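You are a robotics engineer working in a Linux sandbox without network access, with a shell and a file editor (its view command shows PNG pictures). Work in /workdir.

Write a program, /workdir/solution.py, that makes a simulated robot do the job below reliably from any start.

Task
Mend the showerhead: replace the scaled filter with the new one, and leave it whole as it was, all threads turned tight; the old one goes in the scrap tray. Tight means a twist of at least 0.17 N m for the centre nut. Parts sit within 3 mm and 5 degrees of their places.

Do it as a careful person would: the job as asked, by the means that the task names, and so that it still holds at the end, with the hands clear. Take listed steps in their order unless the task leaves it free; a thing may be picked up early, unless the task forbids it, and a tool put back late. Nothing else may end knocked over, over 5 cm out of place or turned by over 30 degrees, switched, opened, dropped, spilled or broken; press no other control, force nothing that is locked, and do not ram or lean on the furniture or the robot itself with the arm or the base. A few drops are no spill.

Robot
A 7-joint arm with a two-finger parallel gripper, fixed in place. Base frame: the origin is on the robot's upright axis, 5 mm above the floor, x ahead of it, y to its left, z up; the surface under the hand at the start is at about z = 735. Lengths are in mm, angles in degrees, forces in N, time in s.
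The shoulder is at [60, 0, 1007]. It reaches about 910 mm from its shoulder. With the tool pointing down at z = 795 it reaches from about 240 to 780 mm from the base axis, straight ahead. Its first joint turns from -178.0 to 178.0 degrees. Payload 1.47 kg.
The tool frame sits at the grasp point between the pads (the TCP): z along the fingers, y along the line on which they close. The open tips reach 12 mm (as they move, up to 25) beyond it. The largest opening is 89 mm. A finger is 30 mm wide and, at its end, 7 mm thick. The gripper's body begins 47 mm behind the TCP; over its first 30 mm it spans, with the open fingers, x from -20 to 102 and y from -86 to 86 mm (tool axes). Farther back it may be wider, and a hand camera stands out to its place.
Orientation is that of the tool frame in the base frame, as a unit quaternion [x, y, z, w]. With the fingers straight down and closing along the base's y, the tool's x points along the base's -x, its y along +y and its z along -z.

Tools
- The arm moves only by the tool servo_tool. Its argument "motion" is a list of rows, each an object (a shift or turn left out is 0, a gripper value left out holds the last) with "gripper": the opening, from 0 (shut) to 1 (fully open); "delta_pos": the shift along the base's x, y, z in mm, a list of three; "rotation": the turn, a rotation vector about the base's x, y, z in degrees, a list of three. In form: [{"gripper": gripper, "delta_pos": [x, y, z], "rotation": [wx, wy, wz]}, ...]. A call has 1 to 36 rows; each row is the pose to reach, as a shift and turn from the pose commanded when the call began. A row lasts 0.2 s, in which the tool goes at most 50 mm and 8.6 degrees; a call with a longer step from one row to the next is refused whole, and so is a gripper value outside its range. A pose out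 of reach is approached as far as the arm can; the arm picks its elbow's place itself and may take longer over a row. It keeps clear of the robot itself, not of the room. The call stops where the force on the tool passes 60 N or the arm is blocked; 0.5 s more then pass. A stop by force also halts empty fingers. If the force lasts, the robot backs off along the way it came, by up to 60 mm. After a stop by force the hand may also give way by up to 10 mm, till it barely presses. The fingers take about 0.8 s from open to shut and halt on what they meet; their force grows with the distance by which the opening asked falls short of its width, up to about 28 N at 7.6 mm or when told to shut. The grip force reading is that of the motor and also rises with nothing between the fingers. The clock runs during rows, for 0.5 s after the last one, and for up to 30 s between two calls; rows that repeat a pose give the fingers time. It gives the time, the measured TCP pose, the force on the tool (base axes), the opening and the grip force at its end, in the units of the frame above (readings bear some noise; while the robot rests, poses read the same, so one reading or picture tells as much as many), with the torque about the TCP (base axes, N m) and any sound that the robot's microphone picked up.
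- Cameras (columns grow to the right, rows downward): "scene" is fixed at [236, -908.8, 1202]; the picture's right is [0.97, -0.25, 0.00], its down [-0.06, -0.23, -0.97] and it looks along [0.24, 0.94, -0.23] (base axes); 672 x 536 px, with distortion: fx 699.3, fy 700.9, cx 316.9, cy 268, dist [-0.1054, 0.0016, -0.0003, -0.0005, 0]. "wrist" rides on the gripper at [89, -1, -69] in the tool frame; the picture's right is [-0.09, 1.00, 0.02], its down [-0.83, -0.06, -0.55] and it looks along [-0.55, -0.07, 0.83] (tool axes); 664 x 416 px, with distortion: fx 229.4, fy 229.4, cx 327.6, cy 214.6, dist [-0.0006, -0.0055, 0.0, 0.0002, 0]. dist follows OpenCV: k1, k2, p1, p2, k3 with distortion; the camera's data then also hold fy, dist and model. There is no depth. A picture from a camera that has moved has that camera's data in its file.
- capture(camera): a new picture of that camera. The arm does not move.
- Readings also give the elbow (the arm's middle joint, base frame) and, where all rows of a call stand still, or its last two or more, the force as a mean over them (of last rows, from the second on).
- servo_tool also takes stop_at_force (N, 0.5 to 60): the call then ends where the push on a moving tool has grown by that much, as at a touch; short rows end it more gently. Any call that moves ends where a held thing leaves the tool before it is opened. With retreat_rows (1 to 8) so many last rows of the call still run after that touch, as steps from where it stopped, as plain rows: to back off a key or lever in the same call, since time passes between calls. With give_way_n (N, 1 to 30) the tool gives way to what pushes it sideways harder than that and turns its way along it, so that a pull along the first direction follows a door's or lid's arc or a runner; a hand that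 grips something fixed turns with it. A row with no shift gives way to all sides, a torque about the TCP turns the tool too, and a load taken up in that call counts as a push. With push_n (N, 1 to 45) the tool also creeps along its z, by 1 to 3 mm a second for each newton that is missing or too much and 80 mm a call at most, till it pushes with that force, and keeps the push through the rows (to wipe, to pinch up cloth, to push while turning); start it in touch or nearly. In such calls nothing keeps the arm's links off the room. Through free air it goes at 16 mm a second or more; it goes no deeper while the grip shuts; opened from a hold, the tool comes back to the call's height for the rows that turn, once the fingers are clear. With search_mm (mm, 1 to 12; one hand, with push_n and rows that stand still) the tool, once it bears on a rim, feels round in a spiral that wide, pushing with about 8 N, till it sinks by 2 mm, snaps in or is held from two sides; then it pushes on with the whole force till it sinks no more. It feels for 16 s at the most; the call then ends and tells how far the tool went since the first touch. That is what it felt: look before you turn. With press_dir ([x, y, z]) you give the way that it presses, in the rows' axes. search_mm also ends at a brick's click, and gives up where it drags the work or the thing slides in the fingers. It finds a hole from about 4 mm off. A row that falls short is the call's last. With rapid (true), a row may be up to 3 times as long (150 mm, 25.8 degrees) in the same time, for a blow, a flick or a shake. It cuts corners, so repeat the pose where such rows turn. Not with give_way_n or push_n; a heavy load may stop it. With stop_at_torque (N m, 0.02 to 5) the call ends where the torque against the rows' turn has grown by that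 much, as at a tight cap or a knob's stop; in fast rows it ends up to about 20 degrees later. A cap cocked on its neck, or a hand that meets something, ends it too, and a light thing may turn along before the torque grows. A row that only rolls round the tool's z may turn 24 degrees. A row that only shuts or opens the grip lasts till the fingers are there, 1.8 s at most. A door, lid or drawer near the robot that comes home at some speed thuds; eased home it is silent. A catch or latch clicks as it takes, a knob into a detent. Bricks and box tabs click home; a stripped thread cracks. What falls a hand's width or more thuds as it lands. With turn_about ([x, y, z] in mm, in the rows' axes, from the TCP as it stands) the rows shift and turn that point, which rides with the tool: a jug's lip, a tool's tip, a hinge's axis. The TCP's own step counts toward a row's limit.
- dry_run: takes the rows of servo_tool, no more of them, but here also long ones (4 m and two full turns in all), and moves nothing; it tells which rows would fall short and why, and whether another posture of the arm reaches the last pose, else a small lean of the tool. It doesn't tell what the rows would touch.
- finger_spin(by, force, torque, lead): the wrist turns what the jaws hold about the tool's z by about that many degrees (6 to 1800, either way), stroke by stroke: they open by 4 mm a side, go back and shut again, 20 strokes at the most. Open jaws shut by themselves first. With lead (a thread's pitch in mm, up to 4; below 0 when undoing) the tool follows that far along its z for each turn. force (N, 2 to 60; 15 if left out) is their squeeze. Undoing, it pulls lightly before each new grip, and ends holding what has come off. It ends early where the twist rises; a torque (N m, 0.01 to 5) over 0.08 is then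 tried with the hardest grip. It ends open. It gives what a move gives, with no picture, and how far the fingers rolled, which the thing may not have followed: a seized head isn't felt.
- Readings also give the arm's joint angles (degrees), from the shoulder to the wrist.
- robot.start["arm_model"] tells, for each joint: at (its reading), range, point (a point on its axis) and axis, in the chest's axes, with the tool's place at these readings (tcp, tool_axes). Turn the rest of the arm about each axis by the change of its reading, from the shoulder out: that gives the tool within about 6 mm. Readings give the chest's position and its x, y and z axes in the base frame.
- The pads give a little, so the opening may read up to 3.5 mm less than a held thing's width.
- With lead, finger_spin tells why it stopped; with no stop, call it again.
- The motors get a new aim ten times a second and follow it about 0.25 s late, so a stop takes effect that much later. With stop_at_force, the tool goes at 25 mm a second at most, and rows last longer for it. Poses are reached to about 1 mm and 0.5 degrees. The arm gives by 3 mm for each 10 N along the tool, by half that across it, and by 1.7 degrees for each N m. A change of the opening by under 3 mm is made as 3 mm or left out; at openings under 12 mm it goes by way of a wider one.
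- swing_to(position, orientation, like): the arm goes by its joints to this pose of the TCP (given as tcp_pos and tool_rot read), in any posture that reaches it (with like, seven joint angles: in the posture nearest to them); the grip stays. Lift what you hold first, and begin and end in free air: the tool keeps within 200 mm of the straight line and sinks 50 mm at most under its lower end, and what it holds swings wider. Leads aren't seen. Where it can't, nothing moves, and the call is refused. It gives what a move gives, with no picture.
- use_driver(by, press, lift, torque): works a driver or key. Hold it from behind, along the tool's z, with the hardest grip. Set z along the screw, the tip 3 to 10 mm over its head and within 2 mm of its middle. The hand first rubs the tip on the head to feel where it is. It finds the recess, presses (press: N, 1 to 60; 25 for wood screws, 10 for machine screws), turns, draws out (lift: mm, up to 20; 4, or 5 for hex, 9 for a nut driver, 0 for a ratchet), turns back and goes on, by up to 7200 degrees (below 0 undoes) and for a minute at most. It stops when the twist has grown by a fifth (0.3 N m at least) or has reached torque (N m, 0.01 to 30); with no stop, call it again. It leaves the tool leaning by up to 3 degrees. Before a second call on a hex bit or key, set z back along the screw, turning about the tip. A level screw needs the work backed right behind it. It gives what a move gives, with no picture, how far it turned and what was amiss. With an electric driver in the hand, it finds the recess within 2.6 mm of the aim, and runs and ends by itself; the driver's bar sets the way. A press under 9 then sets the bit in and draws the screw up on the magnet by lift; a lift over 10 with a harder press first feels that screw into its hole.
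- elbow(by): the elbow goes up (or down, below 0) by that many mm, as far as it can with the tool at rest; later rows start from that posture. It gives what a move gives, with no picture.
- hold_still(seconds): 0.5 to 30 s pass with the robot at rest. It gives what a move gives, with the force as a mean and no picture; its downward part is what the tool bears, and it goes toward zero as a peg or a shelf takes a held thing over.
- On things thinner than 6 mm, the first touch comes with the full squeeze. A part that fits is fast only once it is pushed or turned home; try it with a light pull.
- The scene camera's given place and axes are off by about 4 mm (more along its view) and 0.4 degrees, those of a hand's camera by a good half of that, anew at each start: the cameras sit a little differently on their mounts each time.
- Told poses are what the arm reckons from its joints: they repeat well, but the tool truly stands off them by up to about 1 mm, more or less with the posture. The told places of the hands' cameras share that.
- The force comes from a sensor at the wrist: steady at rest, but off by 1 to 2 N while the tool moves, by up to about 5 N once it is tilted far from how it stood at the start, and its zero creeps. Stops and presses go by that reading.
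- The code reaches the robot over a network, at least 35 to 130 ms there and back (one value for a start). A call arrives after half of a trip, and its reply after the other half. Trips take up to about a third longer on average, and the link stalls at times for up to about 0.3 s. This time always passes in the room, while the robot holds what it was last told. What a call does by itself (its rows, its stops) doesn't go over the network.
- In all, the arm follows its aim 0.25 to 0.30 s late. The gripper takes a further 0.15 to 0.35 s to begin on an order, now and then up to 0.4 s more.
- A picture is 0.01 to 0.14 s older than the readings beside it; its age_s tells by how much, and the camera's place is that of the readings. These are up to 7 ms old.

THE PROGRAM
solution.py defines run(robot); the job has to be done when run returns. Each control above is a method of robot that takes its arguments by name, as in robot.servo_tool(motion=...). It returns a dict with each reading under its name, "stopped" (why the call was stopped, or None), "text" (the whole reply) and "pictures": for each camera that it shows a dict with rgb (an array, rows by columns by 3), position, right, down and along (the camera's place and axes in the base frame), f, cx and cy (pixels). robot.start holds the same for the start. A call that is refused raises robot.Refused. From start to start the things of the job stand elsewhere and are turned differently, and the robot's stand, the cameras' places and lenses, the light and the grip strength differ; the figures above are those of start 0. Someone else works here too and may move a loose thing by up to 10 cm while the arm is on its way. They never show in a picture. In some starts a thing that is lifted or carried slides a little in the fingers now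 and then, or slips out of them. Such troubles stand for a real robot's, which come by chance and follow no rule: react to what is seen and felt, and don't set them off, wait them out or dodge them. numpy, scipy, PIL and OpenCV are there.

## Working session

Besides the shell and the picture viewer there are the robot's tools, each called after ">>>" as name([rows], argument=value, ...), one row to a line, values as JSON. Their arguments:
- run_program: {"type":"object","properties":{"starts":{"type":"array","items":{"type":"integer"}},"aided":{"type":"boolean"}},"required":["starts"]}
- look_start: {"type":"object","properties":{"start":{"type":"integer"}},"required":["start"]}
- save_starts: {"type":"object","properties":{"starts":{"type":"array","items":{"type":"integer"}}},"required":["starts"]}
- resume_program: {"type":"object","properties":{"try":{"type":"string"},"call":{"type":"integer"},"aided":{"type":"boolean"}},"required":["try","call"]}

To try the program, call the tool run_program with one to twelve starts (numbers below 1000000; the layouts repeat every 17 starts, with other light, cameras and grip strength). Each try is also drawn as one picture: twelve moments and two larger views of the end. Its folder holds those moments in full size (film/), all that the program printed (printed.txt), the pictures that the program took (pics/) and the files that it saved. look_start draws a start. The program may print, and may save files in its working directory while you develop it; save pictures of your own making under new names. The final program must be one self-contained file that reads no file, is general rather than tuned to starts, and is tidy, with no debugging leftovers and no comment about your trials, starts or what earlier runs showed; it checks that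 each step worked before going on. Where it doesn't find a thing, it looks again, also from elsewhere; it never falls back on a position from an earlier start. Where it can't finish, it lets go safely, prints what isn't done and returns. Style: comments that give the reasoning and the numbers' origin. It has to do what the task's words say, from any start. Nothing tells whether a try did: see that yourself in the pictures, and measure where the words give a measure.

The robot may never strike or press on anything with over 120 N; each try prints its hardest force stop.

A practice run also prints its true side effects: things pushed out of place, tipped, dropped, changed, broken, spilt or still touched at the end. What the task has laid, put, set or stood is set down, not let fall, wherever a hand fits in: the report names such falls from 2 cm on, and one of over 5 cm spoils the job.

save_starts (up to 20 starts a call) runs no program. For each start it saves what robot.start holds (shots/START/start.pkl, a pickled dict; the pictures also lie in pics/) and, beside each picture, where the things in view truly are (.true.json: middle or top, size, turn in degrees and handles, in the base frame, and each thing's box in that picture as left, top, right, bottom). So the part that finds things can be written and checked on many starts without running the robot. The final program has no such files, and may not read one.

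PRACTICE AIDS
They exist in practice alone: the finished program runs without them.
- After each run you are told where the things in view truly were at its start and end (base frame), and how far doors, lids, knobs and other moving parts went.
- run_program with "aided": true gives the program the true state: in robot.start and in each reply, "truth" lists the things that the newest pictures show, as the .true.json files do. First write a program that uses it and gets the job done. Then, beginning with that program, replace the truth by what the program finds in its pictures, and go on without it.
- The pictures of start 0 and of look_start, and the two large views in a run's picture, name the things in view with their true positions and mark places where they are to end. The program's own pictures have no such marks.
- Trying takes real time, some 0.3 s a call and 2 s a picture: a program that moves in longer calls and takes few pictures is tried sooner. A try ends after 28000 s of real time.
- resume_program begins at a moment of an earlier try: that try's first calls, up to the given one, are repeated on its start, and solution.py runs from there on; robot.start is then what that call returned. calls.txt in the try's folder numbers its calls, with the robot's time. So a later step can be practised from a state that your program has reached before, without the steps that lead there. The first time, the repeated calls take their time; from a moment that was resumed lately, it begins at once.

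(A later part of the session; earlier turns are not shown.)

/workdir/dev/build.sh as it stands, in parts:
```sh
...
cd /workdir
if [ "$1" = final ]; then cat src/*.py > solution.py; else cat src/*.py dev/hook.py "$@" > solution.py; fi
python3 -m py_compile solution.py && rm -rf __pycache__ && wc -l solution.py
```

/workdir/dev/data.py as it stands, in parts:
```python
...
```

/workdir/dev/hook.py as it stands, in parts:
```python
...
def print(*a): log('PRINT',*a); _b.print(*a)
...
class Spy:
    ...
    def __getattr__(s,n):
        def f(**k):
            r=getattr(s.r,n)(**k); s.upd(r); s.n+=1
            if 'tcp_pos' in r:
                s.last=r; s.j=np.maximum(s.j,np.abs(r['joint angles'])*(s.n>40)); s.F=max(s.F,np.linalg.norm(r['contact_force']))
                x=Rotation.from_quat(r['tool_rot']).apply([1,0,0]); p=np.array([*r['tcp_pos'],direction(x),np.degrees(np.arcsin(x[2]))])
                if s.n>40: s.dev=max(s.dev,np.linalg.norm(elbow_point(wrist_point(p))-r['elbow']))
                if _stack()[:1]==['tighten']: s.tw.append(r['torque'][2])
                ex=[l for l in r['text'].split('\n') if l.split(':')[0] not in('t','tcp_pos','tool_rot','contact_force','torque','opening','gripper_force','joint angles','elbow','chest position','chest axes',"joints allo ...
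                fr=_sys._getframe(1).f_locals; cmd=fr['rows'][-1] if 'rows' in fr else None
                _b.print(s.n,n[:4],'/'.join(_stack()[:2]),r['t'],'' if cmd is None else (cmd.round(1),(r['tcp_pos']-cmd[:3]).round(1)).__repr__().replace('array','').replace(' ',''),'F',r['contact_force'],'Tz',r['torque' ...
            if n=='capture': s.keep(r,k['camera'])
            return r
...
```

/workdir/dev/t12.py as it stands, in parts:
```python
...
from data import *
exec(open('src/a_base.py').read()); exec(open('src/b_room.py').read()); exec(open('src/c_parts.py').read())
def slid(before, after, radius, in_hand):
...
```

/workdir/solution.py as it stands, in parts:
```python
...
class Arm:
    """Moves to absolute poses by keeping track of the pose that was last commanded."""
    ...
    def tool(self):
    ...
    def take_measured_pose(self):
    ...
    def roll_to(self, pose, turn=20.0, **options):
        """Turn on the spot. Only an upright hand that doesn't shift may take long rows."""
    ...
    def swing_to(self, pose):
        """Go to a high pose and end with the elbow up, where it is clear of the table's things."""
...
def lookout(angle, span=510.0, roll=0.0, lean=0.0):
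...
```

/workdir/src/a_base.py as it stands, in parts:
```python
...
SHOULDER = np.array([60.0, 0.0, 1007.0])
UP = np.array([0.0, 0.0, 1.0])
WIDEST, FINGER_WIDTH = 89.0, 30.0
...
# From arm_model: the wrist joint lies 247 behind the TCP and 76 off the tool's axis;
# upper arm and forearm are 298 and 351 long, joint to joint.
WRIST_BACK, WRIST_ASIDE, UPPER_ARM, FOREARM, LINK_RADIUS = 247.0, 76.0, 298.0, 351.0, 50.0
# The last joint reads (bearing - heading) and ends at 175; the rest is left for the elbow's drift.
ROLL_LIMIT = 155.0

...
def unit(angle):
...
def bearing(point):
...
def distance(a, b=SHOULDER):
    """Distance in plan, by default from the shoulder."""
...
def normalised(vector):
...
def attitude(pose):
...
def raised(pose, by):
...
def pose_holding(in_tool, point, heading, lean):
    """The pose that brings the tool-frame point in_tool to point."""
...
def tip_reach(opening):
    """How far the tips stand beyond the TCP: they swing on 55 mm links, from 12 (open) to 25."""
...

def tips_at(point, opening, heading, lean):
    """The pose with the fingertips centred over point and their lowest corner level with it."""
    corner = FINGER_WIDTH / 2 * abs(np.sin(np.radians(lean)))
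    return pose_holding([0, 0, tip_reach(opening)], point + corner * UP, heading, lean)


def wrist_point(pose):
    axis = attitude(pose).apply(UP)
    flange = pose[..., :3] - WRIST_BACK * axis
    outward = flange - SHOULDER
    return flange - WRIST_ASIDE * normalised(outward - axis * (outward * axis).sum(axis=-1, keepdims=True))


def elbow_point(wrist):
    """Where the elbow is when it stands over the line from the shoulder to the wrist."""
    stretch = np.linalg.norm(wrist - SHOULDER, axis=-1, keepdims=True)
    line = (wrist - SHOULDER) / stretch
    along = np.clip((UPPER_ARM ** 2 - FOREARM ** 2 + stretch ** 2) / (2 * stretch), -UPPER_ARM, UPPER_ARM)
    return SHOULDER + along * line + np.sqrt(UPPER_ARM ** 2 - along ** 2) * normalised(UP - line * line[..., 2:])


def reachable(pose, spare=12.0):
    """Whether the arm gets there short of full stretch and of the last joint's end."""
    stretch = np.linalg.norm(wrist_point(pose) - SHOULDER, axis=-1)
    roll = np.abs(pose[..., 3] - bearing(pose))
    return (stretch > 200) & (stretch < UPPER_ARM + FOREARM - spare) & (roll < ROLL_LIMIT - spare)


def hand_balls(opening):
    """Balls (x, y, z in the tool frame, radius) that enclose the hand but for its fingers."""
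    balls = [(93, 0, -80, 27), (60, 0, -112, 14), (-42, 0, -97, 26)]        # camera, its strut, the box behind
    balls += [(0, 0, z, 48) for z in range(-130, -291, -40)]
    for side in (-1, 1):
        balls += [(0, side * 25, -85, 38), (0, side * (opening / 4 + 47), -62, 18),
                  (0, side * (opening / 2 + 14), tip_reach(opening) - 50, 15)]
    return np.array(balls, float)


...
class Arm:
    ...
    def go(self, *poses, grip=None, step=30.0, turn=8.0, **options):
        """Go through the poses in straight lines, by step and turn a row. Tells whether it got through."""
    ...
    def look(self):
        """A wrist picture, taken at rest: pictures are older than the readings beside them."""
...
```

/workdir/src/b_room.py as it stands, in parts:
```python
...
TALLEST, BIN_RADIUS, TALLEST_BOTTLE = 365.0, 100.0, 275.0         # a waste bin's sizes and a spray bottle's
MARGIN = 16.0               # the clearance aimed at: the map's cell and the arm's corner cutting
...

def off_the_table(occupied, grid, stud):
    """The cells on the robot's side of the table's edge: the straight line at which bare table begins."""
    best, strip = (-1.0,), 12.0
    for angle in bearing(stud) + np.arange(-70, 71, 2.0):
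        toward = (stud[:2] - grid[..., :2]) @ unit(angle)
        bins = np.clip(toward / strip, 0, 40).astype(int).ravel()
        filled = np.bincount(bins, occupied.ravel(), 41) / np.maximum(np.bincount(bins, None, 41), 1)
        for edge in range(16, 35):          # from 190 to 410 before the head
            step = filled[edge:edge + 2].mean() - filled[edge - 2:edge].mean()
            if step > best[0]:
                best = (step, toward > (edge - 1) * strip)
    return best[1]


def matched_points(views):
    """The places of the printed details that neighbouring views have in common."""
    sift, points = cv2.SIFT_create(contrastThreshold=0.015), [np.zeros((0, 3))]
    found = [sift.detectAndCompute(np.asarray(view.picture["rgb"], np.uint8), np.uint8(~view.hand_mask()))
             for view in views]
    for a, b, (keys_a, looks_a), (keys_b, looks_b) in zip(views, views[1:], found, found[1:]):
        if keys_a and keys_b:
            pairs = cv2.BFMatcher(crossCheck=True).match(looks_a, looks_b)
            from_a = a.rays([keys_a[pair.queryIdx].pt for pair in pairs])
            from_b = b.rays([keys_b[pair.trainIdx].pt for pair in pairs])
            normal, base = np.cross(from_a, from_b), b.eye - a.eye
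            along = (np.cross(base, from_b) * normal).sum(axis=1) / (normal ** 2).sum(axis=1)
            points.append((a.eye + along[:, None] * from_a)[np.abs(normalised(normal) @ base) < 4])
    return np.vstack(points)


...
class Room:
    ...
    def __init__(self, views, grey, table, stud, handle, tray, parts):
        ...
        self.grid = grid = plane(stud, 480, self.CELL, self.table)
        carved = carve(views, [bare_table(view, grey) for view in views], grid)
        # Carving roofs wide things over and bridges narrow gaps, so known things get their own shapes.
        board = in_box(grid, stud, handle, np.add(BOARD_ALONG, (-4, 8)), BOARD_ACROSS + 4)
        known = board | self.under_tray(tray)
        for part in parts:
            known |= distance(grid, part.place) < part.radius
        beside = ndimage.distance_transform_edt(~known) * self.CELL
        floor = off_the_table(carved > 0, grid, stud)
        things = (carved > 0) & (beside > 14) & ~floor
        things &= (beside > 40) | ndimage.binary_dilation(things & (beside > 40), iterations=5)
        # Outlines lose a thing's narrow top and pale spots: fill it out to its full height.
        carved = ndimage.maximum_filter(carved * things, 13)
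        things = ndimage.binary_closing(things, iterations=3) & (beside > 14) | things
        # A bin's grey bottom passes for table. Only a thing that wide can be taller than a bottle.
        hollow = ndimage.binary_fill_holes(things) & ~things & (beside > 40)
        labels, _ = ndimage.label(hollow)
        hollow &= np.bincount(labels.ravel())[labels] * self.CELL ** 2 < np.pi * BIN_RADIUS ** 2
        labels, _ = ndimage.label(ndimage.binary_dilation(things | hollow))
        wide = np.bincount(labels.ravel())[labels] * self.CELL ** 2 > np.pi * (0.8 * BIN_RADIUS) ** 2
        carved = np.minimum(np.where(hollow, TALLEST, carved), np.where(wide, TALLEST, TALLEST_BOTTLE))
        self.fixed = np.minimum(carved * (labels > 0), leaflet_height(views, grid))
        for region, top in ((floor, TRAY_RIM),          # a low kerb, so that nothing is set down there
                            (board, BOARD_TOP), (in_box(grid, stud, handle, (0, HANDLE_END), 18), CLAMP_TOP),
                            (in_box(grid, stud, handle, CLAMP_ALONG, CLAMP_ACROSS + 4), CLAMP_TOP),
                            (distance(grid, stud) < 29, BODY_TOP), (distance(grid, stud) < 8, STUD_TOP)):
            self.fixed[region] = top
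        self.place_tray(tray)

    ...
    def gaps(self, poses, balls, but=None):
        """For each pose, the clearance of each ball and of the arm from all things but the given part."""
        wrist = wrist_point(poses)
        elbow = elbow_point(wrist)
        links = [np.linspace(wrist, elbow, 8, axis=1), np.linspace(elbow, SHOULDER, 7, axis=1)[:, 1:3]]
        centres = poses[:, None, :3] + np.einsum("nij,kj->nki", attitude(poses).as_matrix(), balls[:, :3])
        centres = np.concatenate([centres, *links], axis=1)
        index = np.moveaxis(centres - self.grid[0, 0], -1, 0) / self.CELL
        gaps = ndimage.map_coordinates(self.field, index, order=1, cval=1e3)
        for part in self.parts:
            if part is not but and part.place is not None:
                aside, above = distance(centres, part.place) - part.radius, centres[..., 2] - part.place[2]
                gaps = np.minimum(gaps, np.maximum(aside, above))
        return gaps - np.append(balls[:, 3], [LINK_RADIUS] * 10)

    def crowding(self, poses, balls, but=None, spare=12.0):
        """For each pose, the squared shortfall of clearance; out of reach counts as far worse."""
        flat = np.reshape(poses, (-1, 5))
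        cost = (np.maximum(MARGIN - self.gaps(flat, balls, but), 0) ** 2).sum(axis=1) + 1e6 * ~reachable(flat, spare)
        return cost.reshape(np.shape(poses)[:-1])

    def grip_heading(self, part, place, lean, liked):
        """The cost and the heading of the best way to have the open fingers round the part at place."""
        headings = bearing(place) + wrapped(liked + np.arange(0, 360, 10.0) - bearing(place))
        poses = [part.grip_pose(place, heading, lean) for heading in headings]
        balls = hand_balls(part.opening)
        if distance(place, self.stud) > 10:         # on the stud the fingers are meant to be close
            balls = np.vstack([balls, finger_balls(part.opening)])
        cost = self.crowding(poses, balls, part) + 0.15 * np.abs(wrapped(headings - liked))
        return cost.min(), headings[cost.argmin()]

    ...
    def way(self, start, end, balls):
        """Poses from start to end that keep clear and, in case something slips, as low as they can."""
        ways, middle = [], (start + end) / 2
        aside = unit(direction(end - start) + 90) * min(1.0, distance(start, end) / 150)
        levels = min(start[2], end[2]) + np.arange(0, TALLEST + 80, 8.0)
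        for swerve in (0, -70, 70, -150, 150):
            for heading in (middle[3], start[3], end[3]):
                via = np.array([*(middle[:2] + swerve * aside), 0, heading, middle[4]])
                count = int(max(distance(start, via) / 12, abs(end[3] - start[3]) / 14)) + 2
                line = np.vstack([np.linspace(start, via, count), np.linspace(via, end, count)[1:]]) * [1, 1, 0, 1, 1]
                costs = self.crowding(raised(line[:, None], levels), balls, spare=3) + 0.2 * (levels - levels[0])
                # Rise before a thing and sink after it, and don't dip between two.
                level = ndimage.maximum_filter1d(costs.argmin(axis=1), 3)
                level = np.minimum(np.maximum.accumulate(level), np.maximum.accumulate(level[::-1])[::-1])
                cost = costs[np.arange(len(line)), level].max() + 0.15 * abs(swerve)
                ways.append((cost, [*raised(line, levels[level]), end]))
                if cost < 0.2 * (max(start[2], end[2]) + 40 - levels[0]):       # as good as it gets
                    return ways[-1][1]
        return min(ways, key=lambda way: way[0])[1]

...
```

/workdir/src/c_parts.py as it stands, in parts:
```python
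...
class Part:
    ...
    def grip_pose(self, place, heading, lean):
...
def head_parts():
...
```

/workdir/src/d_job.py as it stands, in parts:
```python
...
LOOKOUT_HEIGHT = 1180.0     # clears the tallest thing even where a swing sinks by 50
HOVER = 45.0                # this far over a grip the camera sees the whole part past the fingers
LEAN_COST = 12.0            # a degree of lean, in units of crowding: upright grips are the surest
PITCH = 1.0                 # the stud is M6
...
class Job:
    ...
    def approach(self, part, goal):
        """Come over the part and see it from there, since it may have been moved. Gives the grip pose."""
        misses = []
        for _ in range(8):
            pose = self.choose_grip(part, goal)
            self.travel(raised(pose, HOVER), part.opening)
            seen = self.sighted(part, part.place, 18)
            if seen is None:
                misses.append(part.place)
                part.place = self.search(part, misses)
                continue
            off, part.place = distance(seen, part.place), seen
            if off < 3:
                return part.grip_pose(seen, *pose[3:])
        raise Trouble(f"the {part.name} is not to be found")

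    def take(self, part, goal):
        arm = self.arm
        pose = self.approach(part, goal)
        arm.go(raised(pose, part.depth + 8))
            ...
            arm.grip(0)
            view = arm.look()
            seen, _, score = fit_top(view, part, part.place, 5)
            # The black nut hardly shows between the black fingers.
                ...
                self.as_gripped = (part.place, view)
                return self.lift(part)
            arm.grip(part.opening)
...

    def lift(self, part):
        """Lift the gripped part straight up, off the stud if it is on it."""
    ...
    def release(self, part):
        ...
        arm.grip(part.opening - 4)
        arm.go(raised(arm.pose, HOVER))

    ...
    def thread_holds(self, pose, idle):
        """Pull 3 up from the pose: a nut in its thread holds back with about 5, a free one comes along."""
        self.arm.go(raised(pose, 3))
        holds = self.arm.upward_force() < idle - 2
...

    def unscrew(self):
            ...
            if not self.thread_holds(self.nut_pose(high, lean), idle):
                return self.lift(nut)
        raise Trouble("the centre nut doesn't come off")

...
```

```bash
cd /workdir && python3 - <<'EOF'
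def sub(f,a,b):
    s=open(f).read(); assert s.count(a)==1,(f,a,s.count(a)); open(f,'w').write(s.replace(a,b))
def between(f,a,b,new):
    s=open(f).read(); i=s.index(a); j=s.index(b,i); open(f,'w').write(s[:i]+new+s[j:])
f='src/a_base.py'
between(f,'def elbow_point(wrist):','def reachable','''def arm_balls(wrist):
    """Centres and radii of balls that enclose forearm and elbow, when the elbow is up."""
    stretch = np.linalg.norm(wrist - SHOULDER, axis=-1, keepdims=True)
    line = (wrist - SHOULDER) / stretch
    upward = normalised(UP - line * line[..., 2:])
    along = np.clip((UPPER_ARM ** 2 - FOREARM ** 2 + stretch ** 2) / (2 * stretch), -UPPER_ARM, UPPER_ARM)
    elbow = SHOULDER + along * line + np.sqrt(UPPER_ARM ** 2 - along ** 2) * upward
    forearm = np.linspace(wrist, elbow + FOREARM_CRANK * upward, 8, axis=1)
    return np.concatenate([forearm, elbow[:, None]], axis=1), [50.0] + [42.0] * 7 + [80.0]


def slack(pose):
    """How far the arm is from full stretch."""
    return UPPER_ARM + FOREARM - np.linalg.norm(wrist_point(pose) - SHOULDER, axis=-1)


''')
between(f,'def reachable','def hand_balls','''def reachable(pose, spare=16.0):
    """Whether the arm gets there short of full stretch, of folding up and of the last joint's end."""
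    left, roll = slack(pose), np.abs(pose[..., 3] - bearing(pose))
    return (left > spare) & (left < 450) & (roll < ROLL_LIMIT - spare)


''')
sub(f,'''# upper arm and forearm are 298 and 351 long, joint to joint.
WRIST_BACK, WRIST_ASIDE, UPPER_ARM, FOREARM, LINK_RADIUS = 247.0, 76.0, 298.0, 351.0, 50.0''','''# upper arm and forearm are 298 and 351 long, joint to joint; the forearm's axis passes 77 over the elbow.
WRIST_BACK, WRIST_ASIDE, UPPER_ARM, FOREARM, FOREARM_CRANK = 247.0, 76.0, 298.0, 351.0, 77.0''')
sub(f,'ROLL_LIMIT = 155.0','ROLL_LIMIT = 158.0')
f='src/b_room.py'
between(f,'def off_the_table','def matched_points','''def off_the_table(occupied, grid, stud, handle):
    """The cells on the robot's side of the table's edge, which runs along the board some 30 cm before it."""
    ahead = unit(handle + 90) * np.sign(unit(handle + 90) @ (stud - SHOULDER)[:2])
    before = (stud - grid)[..., :2] @ ahead

    def step(edge):
        return occupied[np.abs(before - edge - 12) < 12].mean() - occupied[np.abs(before - edge + 12) < 12].mean()

    return before > max(range(280, 380, 6), key=step) - 15


''')
sub(f,'off_the_table(carved > 0, grid, stud)','off_the_table(carved > 0, grid, stud, handle)')
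sub(f,'''        things = (carved > 0) & (beside > 14) & ~floor
''','''        things = (carved > 0) & (beside > 14) & ~floor
''')
sub(f,"hollow = ndimage.binary_fill_holes(things) & ~things & (beside > 40)","hollow = ~things & ~floor & (beside > 40)")
sub(f,'''        carved = np.minimum(np.where(hollow''','''        wide |= distance(grid, stud) > 400          # cut off by the map's rim
        carved = np.minimum(np.where(hollow''')
between(f,'        wrist = wrist_point(poses)\n','        centres = poses','        links, radii = arm_balls(wrist_point(poses))\n')
sub(f,"[centres, *links]","[centres, links]")
sub(f,"[LINK_RADIUS] * 10)","radii)")
between(f,'    def crowding(','    def grip_heading','''    def crowding(self, poses, balls, but=None, spare=16.0):
        """For each pose, the squared shortfall of clearance; out of reach counts as far worse."""
        flat = np.reshape(poses, (-1, 5))
        cost = (np.maximum(MARGIN - self.gaps(flat, balls, but), 0) ** 2).sum(axis=1) + 1e6 * ~reachable(flat, spare)
        return cost.reshape(np.shape(poses)[:-1])

''')
sub(f,'spare=3)','spare=7)')
sub(f,'''                cost = costs[np.arange(len(line)), level].max() + 0.15 * abs(swerve)
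''','''                points = np.arange(len(line))
                level = np.where(costs[points, level] < 1e6, level, costs.argmin(axis=1))
                cost = costs[points, level].max() + 0.15 * abs(swerve)
''')
sub('dev/hook.py',"elbow_point(wrist_point(p))","arm_balls(wrist_point(p[None]))[0][0,-1]")
EOF
python3 dev/t1.py 015_start33 015_start43 015_start9 015_start6 015_start15 017 016
```

```text
015_start33 lean -8.0 cost 4342 [-70. -10.] [8126, 4342, 6937, 5678, 6118, 7759, 7753]
015_start43 lean 0.0 cost 10 [-100.   70.] 
/015_start9 lean 0.0 cost 10 [-100.   70.] 
/015_start6 lean 0.0 cost 9 [-90.  80.] 
015_start15 lean 0.0 cost 9 [-90.  80.] 
/017_start4 lean 0.0 cost 82 [-100.    0.] 
/017_start6 lean 0.0 cost 9 [-90.  80.] 
017_start12 lean 0.0 cost 9 [-90.  80.] 
017_start23 lean 0.0 cost 9 [-90.  80.] 
017_start26 lean 0.0 cost 10 [-100.   70.] 
017_start33 lean -8.0 cost 4967 [-50.  10.] [8166, 4967, 6976, 8135, 6775, 9488, 9383]
/016_start1 lean 0.0 cost 9 [-90.  80.] 
/016_start4 lean 0.0 cost 182 [-140.  -70.] 
```

View /workdir/tmp/m.png

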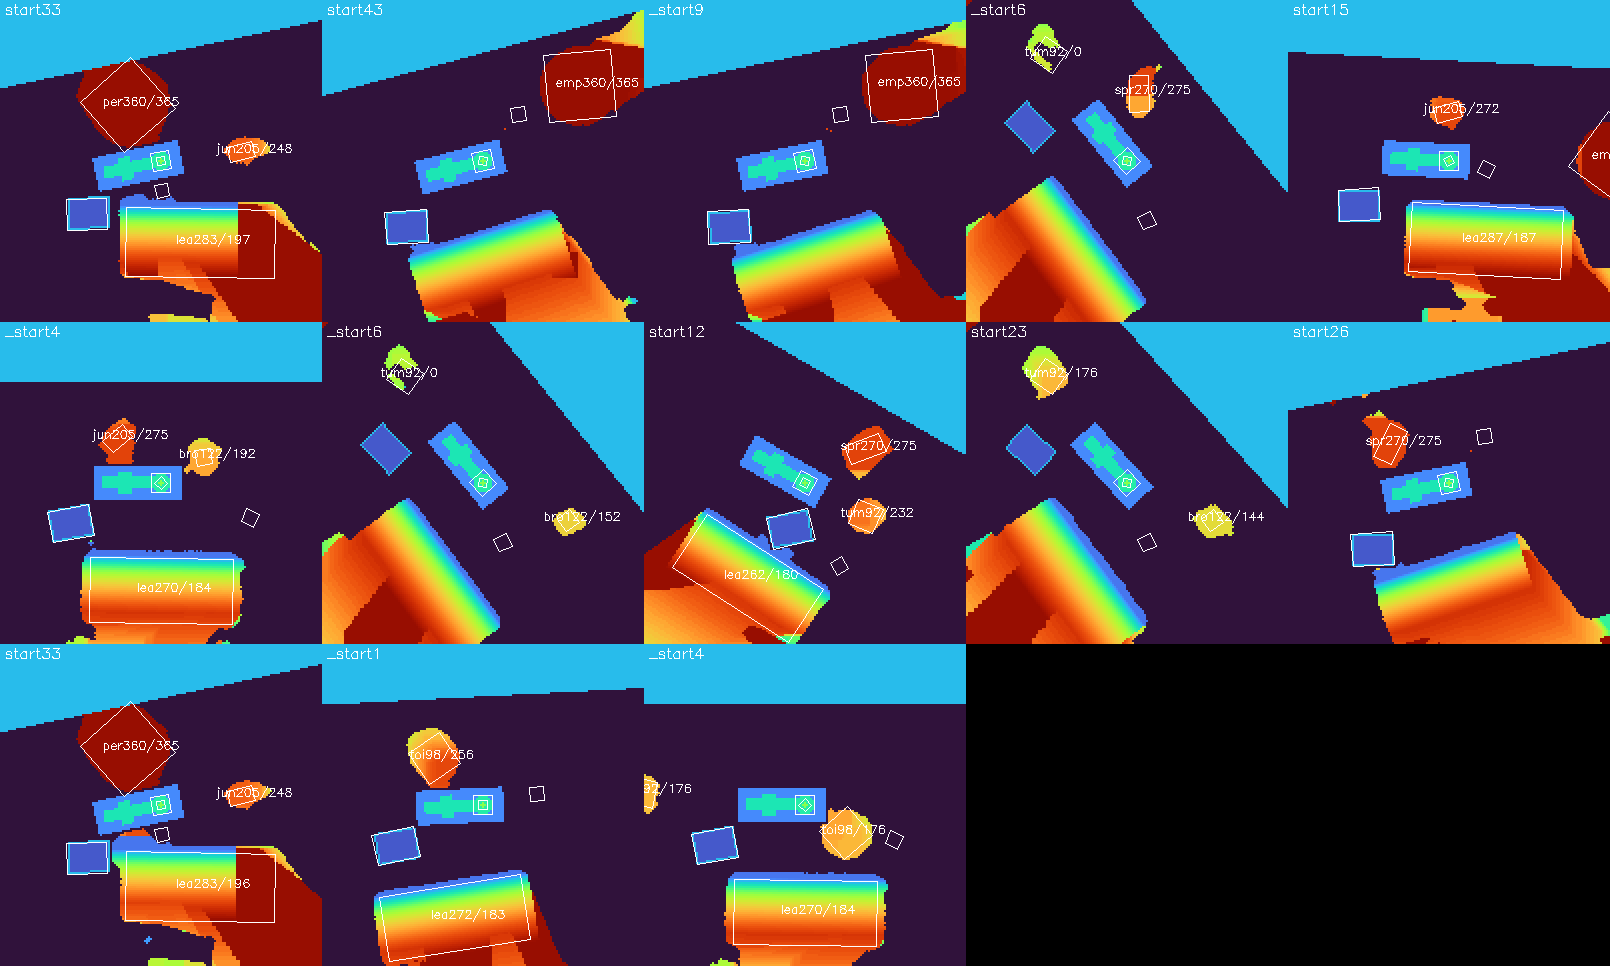

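```bash
cd /workdir && cat > dev/ed.py <<'EOF'
def sub(f,a,b):
    s=open(f).read(); assert s.count(a)==1,(f,a,s.count(a)); open(f,'w').write(s.replace(a,b))
def between(f,a,b,new):
    s=open(f).read(); i=s.index(a); j=s.index(b,i); open(f,'w').write(s[:i]+new+s[j:])
A,B,C,D,H='src/a_base.py','src/b_room.py','src/c_parts.py','src/d_job.py','dev/hook.py'
EOF
python3 - <<'EOF'
exec(open('dev/ed.py').read())
between(B,"        hollow = ~things","        labels, _ = ndimage.label(ndimage.binary_dil",'''        hollow = ndimage.binary_fill_holes(things | floor) & ~things & ~floor
        hollow &= (patch_radius(hollow) * self.CELL < BIN_RADIUS) & (beside > 40)
''')
between(B,"        labels, _ = ndimage.label(ndimage.binary_dil","        carved = np.minimum(np.where(hollow",'''        things = ndimage.binary_dilation(things | hollow)
        wide = (patch_radius(things) * self.CELL > 0.8 * BIN_RADIUS) | (distance(grid, stud) > 400)     # or cut off
''')
sub(B,"carved * (labels > 0)","carved * things")
sub(B,"key=step) - 15","key=step) - 20")
sub(B,"def off_the_table(",'''def patch_radius(mask):
    """For each cell, the radius in cells of a circle as large as the patch that it belongs to."""
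    labels, _ = ndimage.label(mask)
    return np.sqrt(np.bincount(labels.ravel())[labels] / np.pi)


def off_the_table(''')
between(A,'def tips_at(','def wrist_point','''def tips_at(point, opening, heading, lean):
    """The pose with the fingertips either side of point. Of leaning ones, the lower corner goes there."""
    aside = np.clip(-lean, -7, 7)
    corner = (FINGER_WIDTH / 2 - abs(aside)) * abs(np.sin(np.radians(lean)))
    return pose_holding([aside, 0, tip_reach(opening)], point + corner * UP, heading, lean)


def hover(pose):
    """The pose over a grip from which the camera sees the whole part past the fingers."""
    back = np.sin(np.radians(max(pose[4], 0))) * unit(pose[3])
    return pose + 45.0 * np.array([*-back, 1, 0, 0])


''')
sub(D,'''HOVER = 45.0                # this far over a grip the camera sees the whole part past the fingers
''','')
s=open(D).read().replace('raised(pose, HOVER)','hover(pose)').replace('raised(arm.pose, HOVER)','hover(arm.pose)'); open(D,'w').write(s)
between(D,'''            view = arm.look()
            seen, _, score''','''                return self.lift(part)''','''            if abs(arm.opening - 2 * part.radius) < 3:
                self.as_gripped = (part.place, arm.look())
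''')
sub(D,'''                return self.lift(nut)''','''                nut.place[2] += PULL
                return self.lift(nut)''')
sub(D,'''        """Pull 3 up from the pose: a nut in its thread holds back with about 5, a free one comes along."""
        self.arm.go(raised(pose, 3))''','''        """Pull up from the pose: a nut in its thread holds back, a free one comes along."""
        self.arm.go(raised(pose, PULL))''')
sub(D,'''FIRM = ''','''PULL = 3.0                  # a rise by this pulls on a fast nut with about 5 N
FIRM = ''')
EOF
grep -n HOVER src/*.py; dev/build.sh
```

```text
1415 solution.py
```

>>> run_program(starts=[33,26,12,40,43,50,55,61], aided=true)

```text
start 33: the program ran to its end; ended at 1009 s after 620 calls; force stops 5, the hardest at 107 N; side effects: desk bin was pushed out of place; desk bin is still touched; picture: runs/018_start33/film.png
truly, at the start (base frame, mm): filter middle [596.0, 446.0, 758.0], turned 101.0 degrees; spray face middle [507.0, 442.0, 805.0], turned -79.0 degrees; centre nut middle [507.0, 442.0, 825.0], turned -79.0 degrees; scrap top [667.0, 220.0, 749.0], turned -88.0 degrees; toilet roll middle [487.0, 143.0, 794.0], turned 0.0 degrees; emptied perforated bin middle [323.0, 379.0, 925.0], turned 40.0 degrees
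truly, at the end (base frame, mm): spray face middle [507.0, 442.0, 805.0], turned -78.0 degrees; centre nut middle [280.0, 588.0, 752.0], turned 71.0 degrees; scaled filter middle [661.0, 222.0, 762.0], turned -90.0 degrees; scrap top [667.0, 220.0, 749.0], turned -88.0 degrees; emptied perforated bin middle [364.0, 464.0, 938.0], turned 83.0 degrees
Trying again: the spreader disc has slid in the fingers.
Trying again: the fingers didn't get a proper hold of the spreader disc.
Trying again: the arm was stopped on its way.
Trying again: the arm was stopped on its way.
Trying again: the arm was stopped on its way.
Trying again: the arm was stopped on its way.
Trying again: the arm was stopped on its way.
Trying again: the arm was stopped on its way.
Stopped: 6 attempts with the centre nut failed. Not done: screw the centre nut tight.

start 26: the program ran to its end; ended at 770 s after 474 calls; force stops 0; side effects: none; picture: runs/018_start26/film.png
truly, at the start (base frame, mm): filter middle [332.0, 577.0, 748.0], turned -81.0 degrees; spray face middle [471.0, 471.0, 798.0], turned -77.0 degrees; centre nut middle [471.0, 471.0, 822.0], turned -6.0 degrees; scrap top [670.0, 242.0, 738.0], turned -86.0 degrees; scrap tray middle [670.0, 242.0, 746.0], turned -86.0 degrees
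truly, at the end (base frame, mm): spray face middle [472.0, 472.0, 798.0], turned -76.0 degrees; centre nut middle [471.0, 471.0, 820.0], turned 1.0 degrees; scaled filter middle [669.0, 244.0, 752.0], turned -77.0 degrees; scrap top [670.0, 242.0, 738.0], turned -86.0 degrees; leaflet middle [792.0, 497.0, 868.0], turned -72.0 degrees; emptied perforated bin middle [246.0, 762.0, 914.0], turned -85.0 degrees; scrap tray middle [670.0, 242.0, 746.0], turned -86.0 degrees
The centre nut is down on the face and tight at 0.46 N m.
The showerhead is mended.

start 12: the program ran to its end; ended at 776 s after 490 calls; force stops 0; side effects: none; picture: runs/018_start12/film.png
truly, at the start (base frame, mm): filter middle [638.0, -349.0, 757.0], turned -148.0 degrees; spray face middle [389.0, -452.0, 806.0], turned -120.0 degrees; centre nut middle [389.0, -452.0, 827.0], turned -120.0 degrees; scrap top [527.0, -495.0, 748.0], turned -77.0 degrees; tumbler middle [281.0, -311.0, 790.0], turned -144.0 degrees
truly, at the end (base frame, mm): spray face middle [388.0, -452.0, 806.0], turned -120.0 degrees; centre nut middle [389.0, -452.0, 827.0], turned 10.0 degrees; scaled filter middle [528.0, -495.0, 761.0], turned -114.0 degrees; scrap top [527.0, -495.0, 748.0], turned -77.0 degrees; tumbler middle [281.0, -311.0, 790.0], turned -144.0 degrees; scrap tray middle [527.0, -495.0, 756.0], turned -77.0 degrees; tumbler middle [490.0, -270.0, 790.0], turned -113.0 degrees; leaflet middle [675.0, -623.0, 875.0], turned -123.0 degrees
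The centre nut is down on the face and tight at 0.48 N m.
The showerhead is mended.

start 40: the program ran to its end; ended at 718 s after 436 calls; force stops 0; side effects: none; picture: runs/018_start40/film.png
truly, at the start (base frame, mm): filter middle [687.0, -298.0, 748.0], turned 24.0 degrees; spray face middle [508.0, -358.0, 798.0], turned -139.0 degrees; centre nut middle [508.0, -358.0, 821.0], turned 175.0 degrees; scrap top [407.0, -648.0, 739.0], turned -134.0 degrees; spray bottle middle [306.0, -321.0, 870.0], turned 1.0 degrees
truly, at the end (base frame, mm): spray face middle [507.0, -358.0, 798.0], turned -140.0 degrees; centre nut middle [508.0, -358.0, 820.0], turned 0.0 degrees; scaled filter middle [403.0, -641.0, 752.0], turned -145.0 degrees; scrap top [407.0, -648.0, 739.0], turned -134.0 degrees; spray bottle middle [306.0, -321.0, 870.0], turned 1.0 degrees; leaflet middle [806.0, -532.0, 874.0], turned -143.0 degrees; scrap tray middle [407.0, -648.0, 747.0], turned -134.0 degrees
The centre nut is down on the face and tight at 0.40 N m.
The showerhead is mended.

start 43: the program ran to its end; ended at 819 s after 481 calls; force stops 0; side effects: none; picture: runs/018_start43/film.png
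truly, at the start (base frame, mm): filter middle [332.0, 577.0, 748.0], turned -81.0 degrees; spray face middle [471.0, 471.0, 798.0], turned -77.0 degrees; centre nut middle [471.0, 471.0, 822.0], turned -6.0 degrees; scrap top [670.0, 242.0, 738.0], turned -86.0 degrees; junior shampoo bottle middle [330.0, 453.0, 837.0], turned 112.0 degrees
truly, at the end (base frame, mm): spray face middle [471.0, 471.0, 798.0], turned -76.0 degrees; centre nut middle [471.0, 471.0, 820.0], turned -66.0 degrees; scaled filter middle [667.0, 242.0, 752.0], turned -77.0 degrees; scrap top [670.0, 242.0, 738.0], turned -87.0 degrees; junior shampoo bottle middle [330.0, 453.0, 837.0], turned 112.0 degrees; leaflet middle [792.0, 497.0, 868.0], turned -72.0 degrees; scrap tray middle [670.0, 242.0, 746.0], turned -87.0 degrees
The centre nut is down on the face and tight at 0.42 N m.
The showerhead is mended.

start 50: the program ran to its end; ended at 726 s after 470 calls; force stops 0; side effects: none; picture: runs/018_start50/film.png
truly, at the start (base frame, mm): filter middle [596.0, 446.0, 758.0], turned 101.0 degrees; spray face middle [507.0, 442.0, 805.0], turned -79.0 degrees; centre nut middle [507.0, 442.0, 825.0], turned -79.0 degrees; scrap top [667.0, 220.0, 749.0], turned -88.0 degrees; perforated bin middle [340.0, 342.0, 925.0], turned 41.0 degrees
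truly, at the end (base frame, mm): filter middle [596.0, 446.0, 758.0], turned 101.0 degrees; spray face middle [507.0, 442.0, 805.0], turned -79.0 degrees; scrap top [667.0, 220.0, 749.0], turned -88.0 degrees; perforated bin middle [340.0, 341.0, 925.0], turned 41.0 degrees; junior shampoo bottle middle [480.0, 683.0, 847.0], turned 104.0 degrees; leaflet middle [754.0, 561.0, 886.0], turned -91.0 degrees; scrap tray middle [667.0, 220.0, 757.0], turned -88.0 degrees
Trying again: the fingers didn't get a proper hold of the spray face.
Trying again: the fingers didn't get a proper hold of the spray face.
Trying again: the fingers didn't get a proper hold of the spray face.
Trying again: the fingers didn't get a proper hold of the spray face.
Trying again: the fingers didn't get a proper hold of the spray face.
Trying again: the fingers didn't get a proper hold of the spray face.
Stopped: 6 attempts with the spray face failed. Not done: take off the spray face, take off the spreader disc, scrap the scaled filter, fit the new filter, refit the spreader disc, refit the spray face, screw the centre nut tight.

start 55: the program ran to its end; ended at 736 s after 445 calls; force stops 0; side effects: none; picture: runs/018_start55/film.png
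truly, at the start (base frame, mm): filter middle [631.0, 300.0, 755.0], turned 66.0 degrees; spray face middle [526.0, 32.0, 805.0], turned -90.0 degrees; centre nut middle [526.0, 32.0, 828.0], turned -45.0 degrees; scrap top [648.0, -238.0, 745.0], turned -80.0 degrees; shower gel bottle middle [416.0, 126.0, 833.0], turned -35.0 degrees; brown bottle middle [408.0, -259.0, 802.0], turned -179.0 degrees
truly, at the end (base frame, mm): spray face middle [527.0, 32.0, 805.0], turned -90.0 degrees; centre nut middle [526.0, 32.0, 827.0], turned 54.0 degrees; scaled filter middle [648.0, -237.0, 759.0], turned -90.0 degrees; scrap top [648.0, -238.0, 745.0], turned -80.0 degrees; shower gel bottle middle [416.0, 126.0, 833.0], turned -35.0 degrees; leaflet middle [850.0, 34.0, 876.0], turned -91.0 degrees; brown bottle middle [408.0, -259.0, 802.0], turned -179.0 degrees; scrap tray middle [648.0, -238.0, 753.0], turned -80.0 degrees
The centre nut is down on the face and tight at 0.41 N m.
The showerhead is mended.

start 61: the program ran to its end; ended at 907 s after 578 calls; force stops 0; side effects: none; picture: runs/018_start61/film.png
truly, at the start (base frame, mm): filter middle [695.0, 262.0, 749.0], turned 77.0 degrees; spray face middle [579.0, 270.0, 799.0], turned -92.0 degrees; centre nut middle [579.0, 270.0, 820.0], turned -92.0 degrees; scrap top [683.0, 21.0, 739.0], turned -105.0 degrees; toilet roll middle [368.0, 173.0, 784.0], turned 86.0 degrees; scrap tray middle [683.0, 21.0, 747.0], turned -105.0 degrees
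truly, at the end (base frame, mm): spray face middle [580.0, 271.0, 799.0], turned -96.0 degrees; centre nut middle [579.0, 270.0, 820.0], turned 132.0 degrees; scaled filter middle [685.0, 22.0, 753.0], turned -98.0 degrees; scrap top [683.0, 21.0, 739.0], turned -105.0 degrees; toilet roll middle [368.0, 173.0, 784.0], turned 86.0 degrees; leaflet middle [908.0, 258.0, 868.0], turned -91.0 degrees; scrap tray middle [683.0, 21.0, 747.0], turned -105.0 degrees
Trying again: the spreader disc has slid in the fingers.
Trying again: the spreader disc has slid in the fingers.
The centre nut is down on the face and tight at 0.38 N m.
The showerhead is mended.
```

```bash
cd /workdir; mkdir -p bak/018 && cp src/*.py bak/018/; cat > dev/t14.py <<'EOF'
for f in ('a_base','b_room','c_parts'): exec(open(f'/workdir/src/{f}.py').read())
def links(pose,swivel):
    axis=attitude(pose).apply(UP); flange=pose[...,:3]-WRIST_BACK*axis; back=SHOULDER
    for _ in range(6):
        out=flange-back
        wrist=flange-WRIST_ASIDE*normalised(out-axis*(out*axis).sum(-1,keepdims=True))
        st=np.linalg.norm(wrist-SHOULDER,axis=-1,keepdims=True); line=(wrist-SHOULDER)/st
        up=normalised(UP-line*line[...,2:]); up=up*np.cos(np.radians(swivel))+np.cross(line,up)*np.sin(np.radians(swivel))
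        al=np.clip((UPPER_ARM**2-FOREARM**2+st**2)/(2*st),-UPPER_ARM,UPPER_ARM)
        el=SHOULDER+al*line+np.sqrt(UPPER_ARM**2-al**2)*up; back=el+FOREARM_CRANK*up
    return np.concatenate([np.linspace(wrist,back,12,axis=1),el[:,None]],1),np.array([50]+[42]*11+[80]),st[:,0]
T=745; P=head_parts(); stud=np.array([507,442,818.])
for binxy in ((340,342),(323,379)):
  print('bin',binxy)
  for name,part,place in (('nut',P[0],stud+[0,0,14]),('scaled',P[3],stud-[0,0,13]),('new',P[4],np.array([596,446,771.])),('tray',P[3],np.array([667,220,776.]))):
    for sw in (0,30,50,70,90):
        o=[]
        for lean in (0,8,16,24,32):
            best=(-999,)
            for l in {lean,-lean}:
                rolls=np.arange(-140,141,10.); poses=np.array([part.grip_pose(place,bearing(place)+r,l) for r in rolls])
                c,rad,st=links(poses,sw); hb=hand_balls(part.opening)
                c=np.concatenate([c,poses[:,None,:3]+np.einsum('nij,kj->nki',attitude(poses).as_matrix(),hb[:,:3])],1); rad=np.r_[rad,hb[:,3]]
                a=distance(c,binxy)-101; u=c[...,2]-T-360
                g=(np.where((a>0)&(u>0),np.hypot(a,u),np.maximum(a,u))-rad).min(1)-1000*(st>633)
                best=max(best,(g.max(),l,rolls[g.argmax()]))
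            o.append('%4.0f(%3d,%4d)'%best if best[0]>-500 else '      --      ')
        print('%-7s%3d'%(name,sw),*o)
EOF
python3 dev/t14.py
```

```text
bin (340, 342)
nut      0  -38(  0,-140)  -17( -8, -20)   -9( 16, 130)   -3( 24, 110)    7( 32, 100)
nut     30  -27(  0,-140)  -14(  8, 140)    4(-16, -70)   23( 24, 110)   44(-32, -80)
nut     50  -20(  0,-140)   -1(  8, 110)   23( 16, 100)   43( 24, 110)   62(-32, -70)
nut     70   -8(  0,-120)   12(  8, 100)   37( 16, 110)   53(-24, -70)   62(-32, -70)
nut     90   -3(  0,-140)   19(  8, 100)   44(-16, -70)   59(-24, -60)   62(-32, -70)
scaled   0  -48(  0,-120)  -41( -8,   0)  -29( 16, 110)  -18( 24, 110)   -3( 32, 100)
scaled  30  -38(  0,-140)  -23( -8, -80)   -1( 16, 100)   22( 24, 100)   43( 32, 100)
scaled  50  -19(  0,-120)   -0(  8, 110)   23(-16, -80)   44( 24, 110)   60(-32, -70)
scaled  70   -7(  0,-140)   13(  8, 100)   37(-16, -70)   53(-24, -60)   60(-32, -70)
scaled  90   -2(  0, -90)   19(  8, 100)   42(-16, -60)   60(-24, -60)   60(-32, -70)
new      0  -46(  0, 140)  -36(  8, 100)  -20( 16,  80)   -1( 24,  90)   15(-32,-100)
new     30   -6(  0, 130)   13(  8,  60)   34( 16,  80)   54( 24,  80)   72( 32,  80)
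new     50   18(  0,-140)   37(  8,  70)   59( 16,  70)   79( 24,  80)   98( 32,  80)
new     70   30(  0,-140)   52(  8,  70)   74(-16,-100)   94(-24,-100)  107( 32,  80)
new     90   34(  0,-140)   56(  8,  70)   79( 16,  80)  100(-24,-100)  107( 32,  80)
tray     0   90(  0,-140)  104(  8,  80)  118( 16,  70)  128( 24,  70)  139(-32,-120)
tray    30  151(  0,-140)  168(  8,  90)  187( 16,  80)  197( 24,  80)  204(-32,-100)
tray    50  173(  0,-110)  192( -8, -80)  209(-16, -80)  212(-24, -80)  216(-32, -90)
tray    70  179(  0, -90)  198( -8, -80)  210(-16, -70)  219(-24, -80)  226(-32, -80)
tray    90  181(  0, -90)  198( -8, -80)  210(-16, -70)  219(-24, -80)  226(-32, -80)
bin (323, 379)
nut      0  -33(  0,-140)  -14(  8, 140)    5( 16, 110)   21( 24, 110)   39( 32, 100)
nut     30   -7(  0,-140)   11(  8, 110)   35(-16, -70)   56(-24, -70)   74(-32, -70)
nut     50    7(  0,-140)   29( -8, -70)   54(-16, -70)   71(-24, -60)   74(-32, -70)
nut     70   13(  0,-140)   38( -8, -50)   56(-16, -60)   71(-24, -60)   74(-32, -70)
nut     90   16(  0,-140)   42( -8, -60)   56(-16, -60)   71(-24, -60)   74(-32, -70)
scaled   0  -45(  0,-140)  -27( -8, -50)   -9( 16, 120)   12( 24, 100)   32( 32, 100)
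scaled  30   -9(  0,-140)   10(  8, 100)   34( 16, 100)   56(-24, -70)   70(-32, -70)
scaled  50    8(  0,-140)   29( -8, -70)   54(-16, -70)   71(-24, -60)   70(-32, -70)
scaled  70   14(  0,-140)   38( -8, -50)   56(-16, -60)   71(-24, -60)   70(-32, -70)
scaled  90   16(  0,-140)   42( -8, -60)   56(-16, -60)   71(-24, -60)   70(-32, -70)
new      0  -18(  0,  10)   -2(  8,  90)   18( 16,  90)   39(-24, -90)   55(-32,-100)
new     30   31(  0, 130)   49( -8,-100)   71(-16,-100)   92( 24,  80)  111( 32,  80)
new     50   52(  0,-140)   72(  8,  80)   94(-16,-100)  115( 24,  80)  121( 32,  80)
new     70   63(  0,-140)   84(  8,  70)  107(-16,-100)  117( 24,  90)  121( 32,  80)
new     90   67(  0,-140)   88(  8,  70)  110( 16,  80)  115( 24,  80)  121( 32,  80)
tray     0  127(  0,-140)  140(  8,  60)  153( 16,  60)  163(-24,-120)  171( 32,  60)
tray    30  191(  0,-140)  208( -8, -90)  223(-16,-100)  231(-24,-100)  239(-32,-100)
tray    50  208(  0,-100)  227( -8, -80)  241(-16, -80)  250(-24, -80)  251(-32, -90)
tray    70  214(  0, -90)  227( -8, -80)  241(-16, -80)  253(-24, -80)  259(-32, -80)
tray    90  216(  0, -90)  227( -8, -80)  241(-16, -80)  253(-24, -80)  259(-32, -80)
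```

```bash
cd /workdir && cat > dev/extra_swivel.py <<'EOF'

def run(robot):
    arm=Arm(robot)
    def sw(tag):
        r=arm.reading; e=np.array(r['elbow']); 
        ax=arm.tool.apply(UP); fl=arm.tcp-247*ax; back=e
        for _ in range(4):
            o=fl-back; w=fl-76*normalised(o-ax*(o@ax)); line=normalised(w-SHOULDER); up=normalised(UP-line*line[2]); d=e-SHOULDER; d=normalised(d-line*(d@line)); back=e+77*d
        print(tag,'sw %.0f'%np.degrees(np.arctan2(d@np.cross(line,up),d@up)),np.round(r['joint angles']).astype(int).tolist(),int(e[2]),r['t'],r['stopped'] or '')
    arm.go(lookout(bearing(arm.pose),min(distance(arm.pose),540),arm.pose[3]-bearing(arm.pose))); arm.swing_to(lookout(0)); sw('up')
    p=lookout(0)
    for like in ([-30,40,45,65,-30,100,0],[30,40,-45,65,30,100,0],[-45,60,60,65,-45,100,0]):
        try: arm.reading=robot.swing_to(position=p[:3].tolist(),orientation=attitude(p).as_quat().tolist(),like=like); sw(like)
        except robot.Refused as e: print(e)
    arm.take_measured_pose()
    def at(a,r,z,roll=0,lean=0): return np.array([*(SHOULDER[:2]+r*unit(a)),z,a+roll,lean])
    arm.go(at(0,620,1100)); sw('620'); arm.go(at(0,540,930)); sw('low')
    for k in range(3):
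        arm.roll_to(at(0,540,930,85)); sw('+85'); arm.roll_to(at(0,540,930,-85)); sw('-85')
    arm.roll_to(at(0,540,930,0)); arm.go(at(-20,600,1000,20)); sw('right'); arm.go(at(20,480,1000,-20)); sw('left'); arm.go(at(0,540,1000,90,16)); sw('lean')
    for by in (-30,60,300,-20,-60):
        arm.reading=robot.elbow(by=by); sw(by)
    print(arm.reading['text'][-300:], arm.tcp-arm.pose[:3]); arm.go(arm.pose); print(arm.tcp-arm.pose[:3])
EOF
cat src/*.py dev/extra_swivel.py > solution.py
```

```text
(no output)
```

>>> run_program(starts=[8], aided=true)

```text
start 8: the program ran to its end; ended at 55 s after 30 calls; force stops 0; side effects: none; picture: runs/019_start8/film.png
truly, at the start (base frame, mm): filter middle [490.0, 219.0, 748.0], turned 131.0 degrees; spray face middle [593.0, 90.0, 797.0], turned -93.0 degrees; centre nut middle [593.0, 90.0, 819.0], turned -169.0 degrees; scrap top [705.0, -170.0, 739.0], turned -107.0 degrees; scrap tray middle [705.0, -170.0, 747.0], turned -107.0 degrees
truly, at the end (base frame, mm): filter middle [490.0, 219.0, 748.0], turned 131.0 degrees; spray face middle [593.0, 90.0, 797.0], turned -93.0 degrees; centre nut middle [593.0, 90.0, 819.0], turned -169.0 degrees; scrap top [705.0, -170.0, 739.0], turned -107.0 degrees; spray bottle middle [683.0, 260.0, 870.0], turned 103.0 degrees; scrap tray middle [705.0, -170.0, 747.0], turned -107.0 degrees; leaflet middle [943.0, 144.0, 869.0], turned -89.0 degrees
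up sw 1 [-4, 12, 5, 66, -1, 102, 1] 1281 5.2 
[-30, 40, 45, 65, -30, 100, 0] sw 25 [-44, 20, 61, 66, -18, 104, 11] 1274 7.2 
[30, 40, -45, 65, 30, 100, 0] sw -19 [38, 18, -51, 65, 14, 103, -9] 1276 10.3 
[-45, 60, 60, 65, -45, 100, 0] sw 30 [-47, 23, 68, 65, -22, 105, 14] 1269 13.4 
620 sw 43 [-19, 46, 54, 38, -37, 107, 12] 1188 15.1 
low sw 31 [-56, 31, 67, 102, -31, 67, 21] 1246 17.1 
+85 sw 48 [-62, 45, 81, 101, -46, 76, -55] 1208 19.6 
-85 sw 19 [-45, 23, 52, 104, -20, 63, 99] 1265 23.0 
+85 sw 48 [-61, 45, 81, 101, -46, 76, -55] 1209 26.4 
-85 sw 19 [-45, 23, 52, 104, -20, 63, 99] 1265 29.7 
+85 sw 48 [-61, 45, 81, 101, -46, 76, -55] 1208 33.0 
-85 sw 19 [-45, 22, 52, 104, -20, 63, 99] 1265 36.3 
right sw 37 [-60, 39, 61, 76, -33, 84, -1] 1220 41.0 
left sw 12 [-64, 10, 88, 110, -11, 69, 29] 1294 44.3 
lean sw 57 [-68, 50, 89, 93, -34, 81, -67] 1196 47.3 
-30 sw 68 [-67, 58, 95, 93, -43, 86, -62] 1167 48.4 
60 sw 47 [-67, 42, 83, 94, -26, 77, -72] 1222 49.5 
300 sw 6 [-27, 15, 23, 95, 11, 73, -97] 1277 51.3 
-20 sw 25 [-58, 25, 63, 96, -6, 72, -86] 1263 52.8 
-60 sw 53 [-68, 46, 87, 94, -31, 79, -69] 1206 54.1 
097, -0.102]
contact_force: [0.2, -0.6, 0.0]
torque: [0.07, 0.05, 0.0]
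opening: 88.8
gripper_force: 0.0
joint angles: [-67.7, 46.2, 86.7, 94.0, -31.1, 79.0, -68.8]
elbow: [189.9, -178.1, 1206.9]
chest position: [0.1, 0.1, 1007.2]
chest axes: [[1.0, -0.0001, 0.0], [0.0001, 1.0, 0.0], [0.0, 0.0, 1.0]] [-0.1 -0.1  0.2]
[-0.2  0.   0. ]
```

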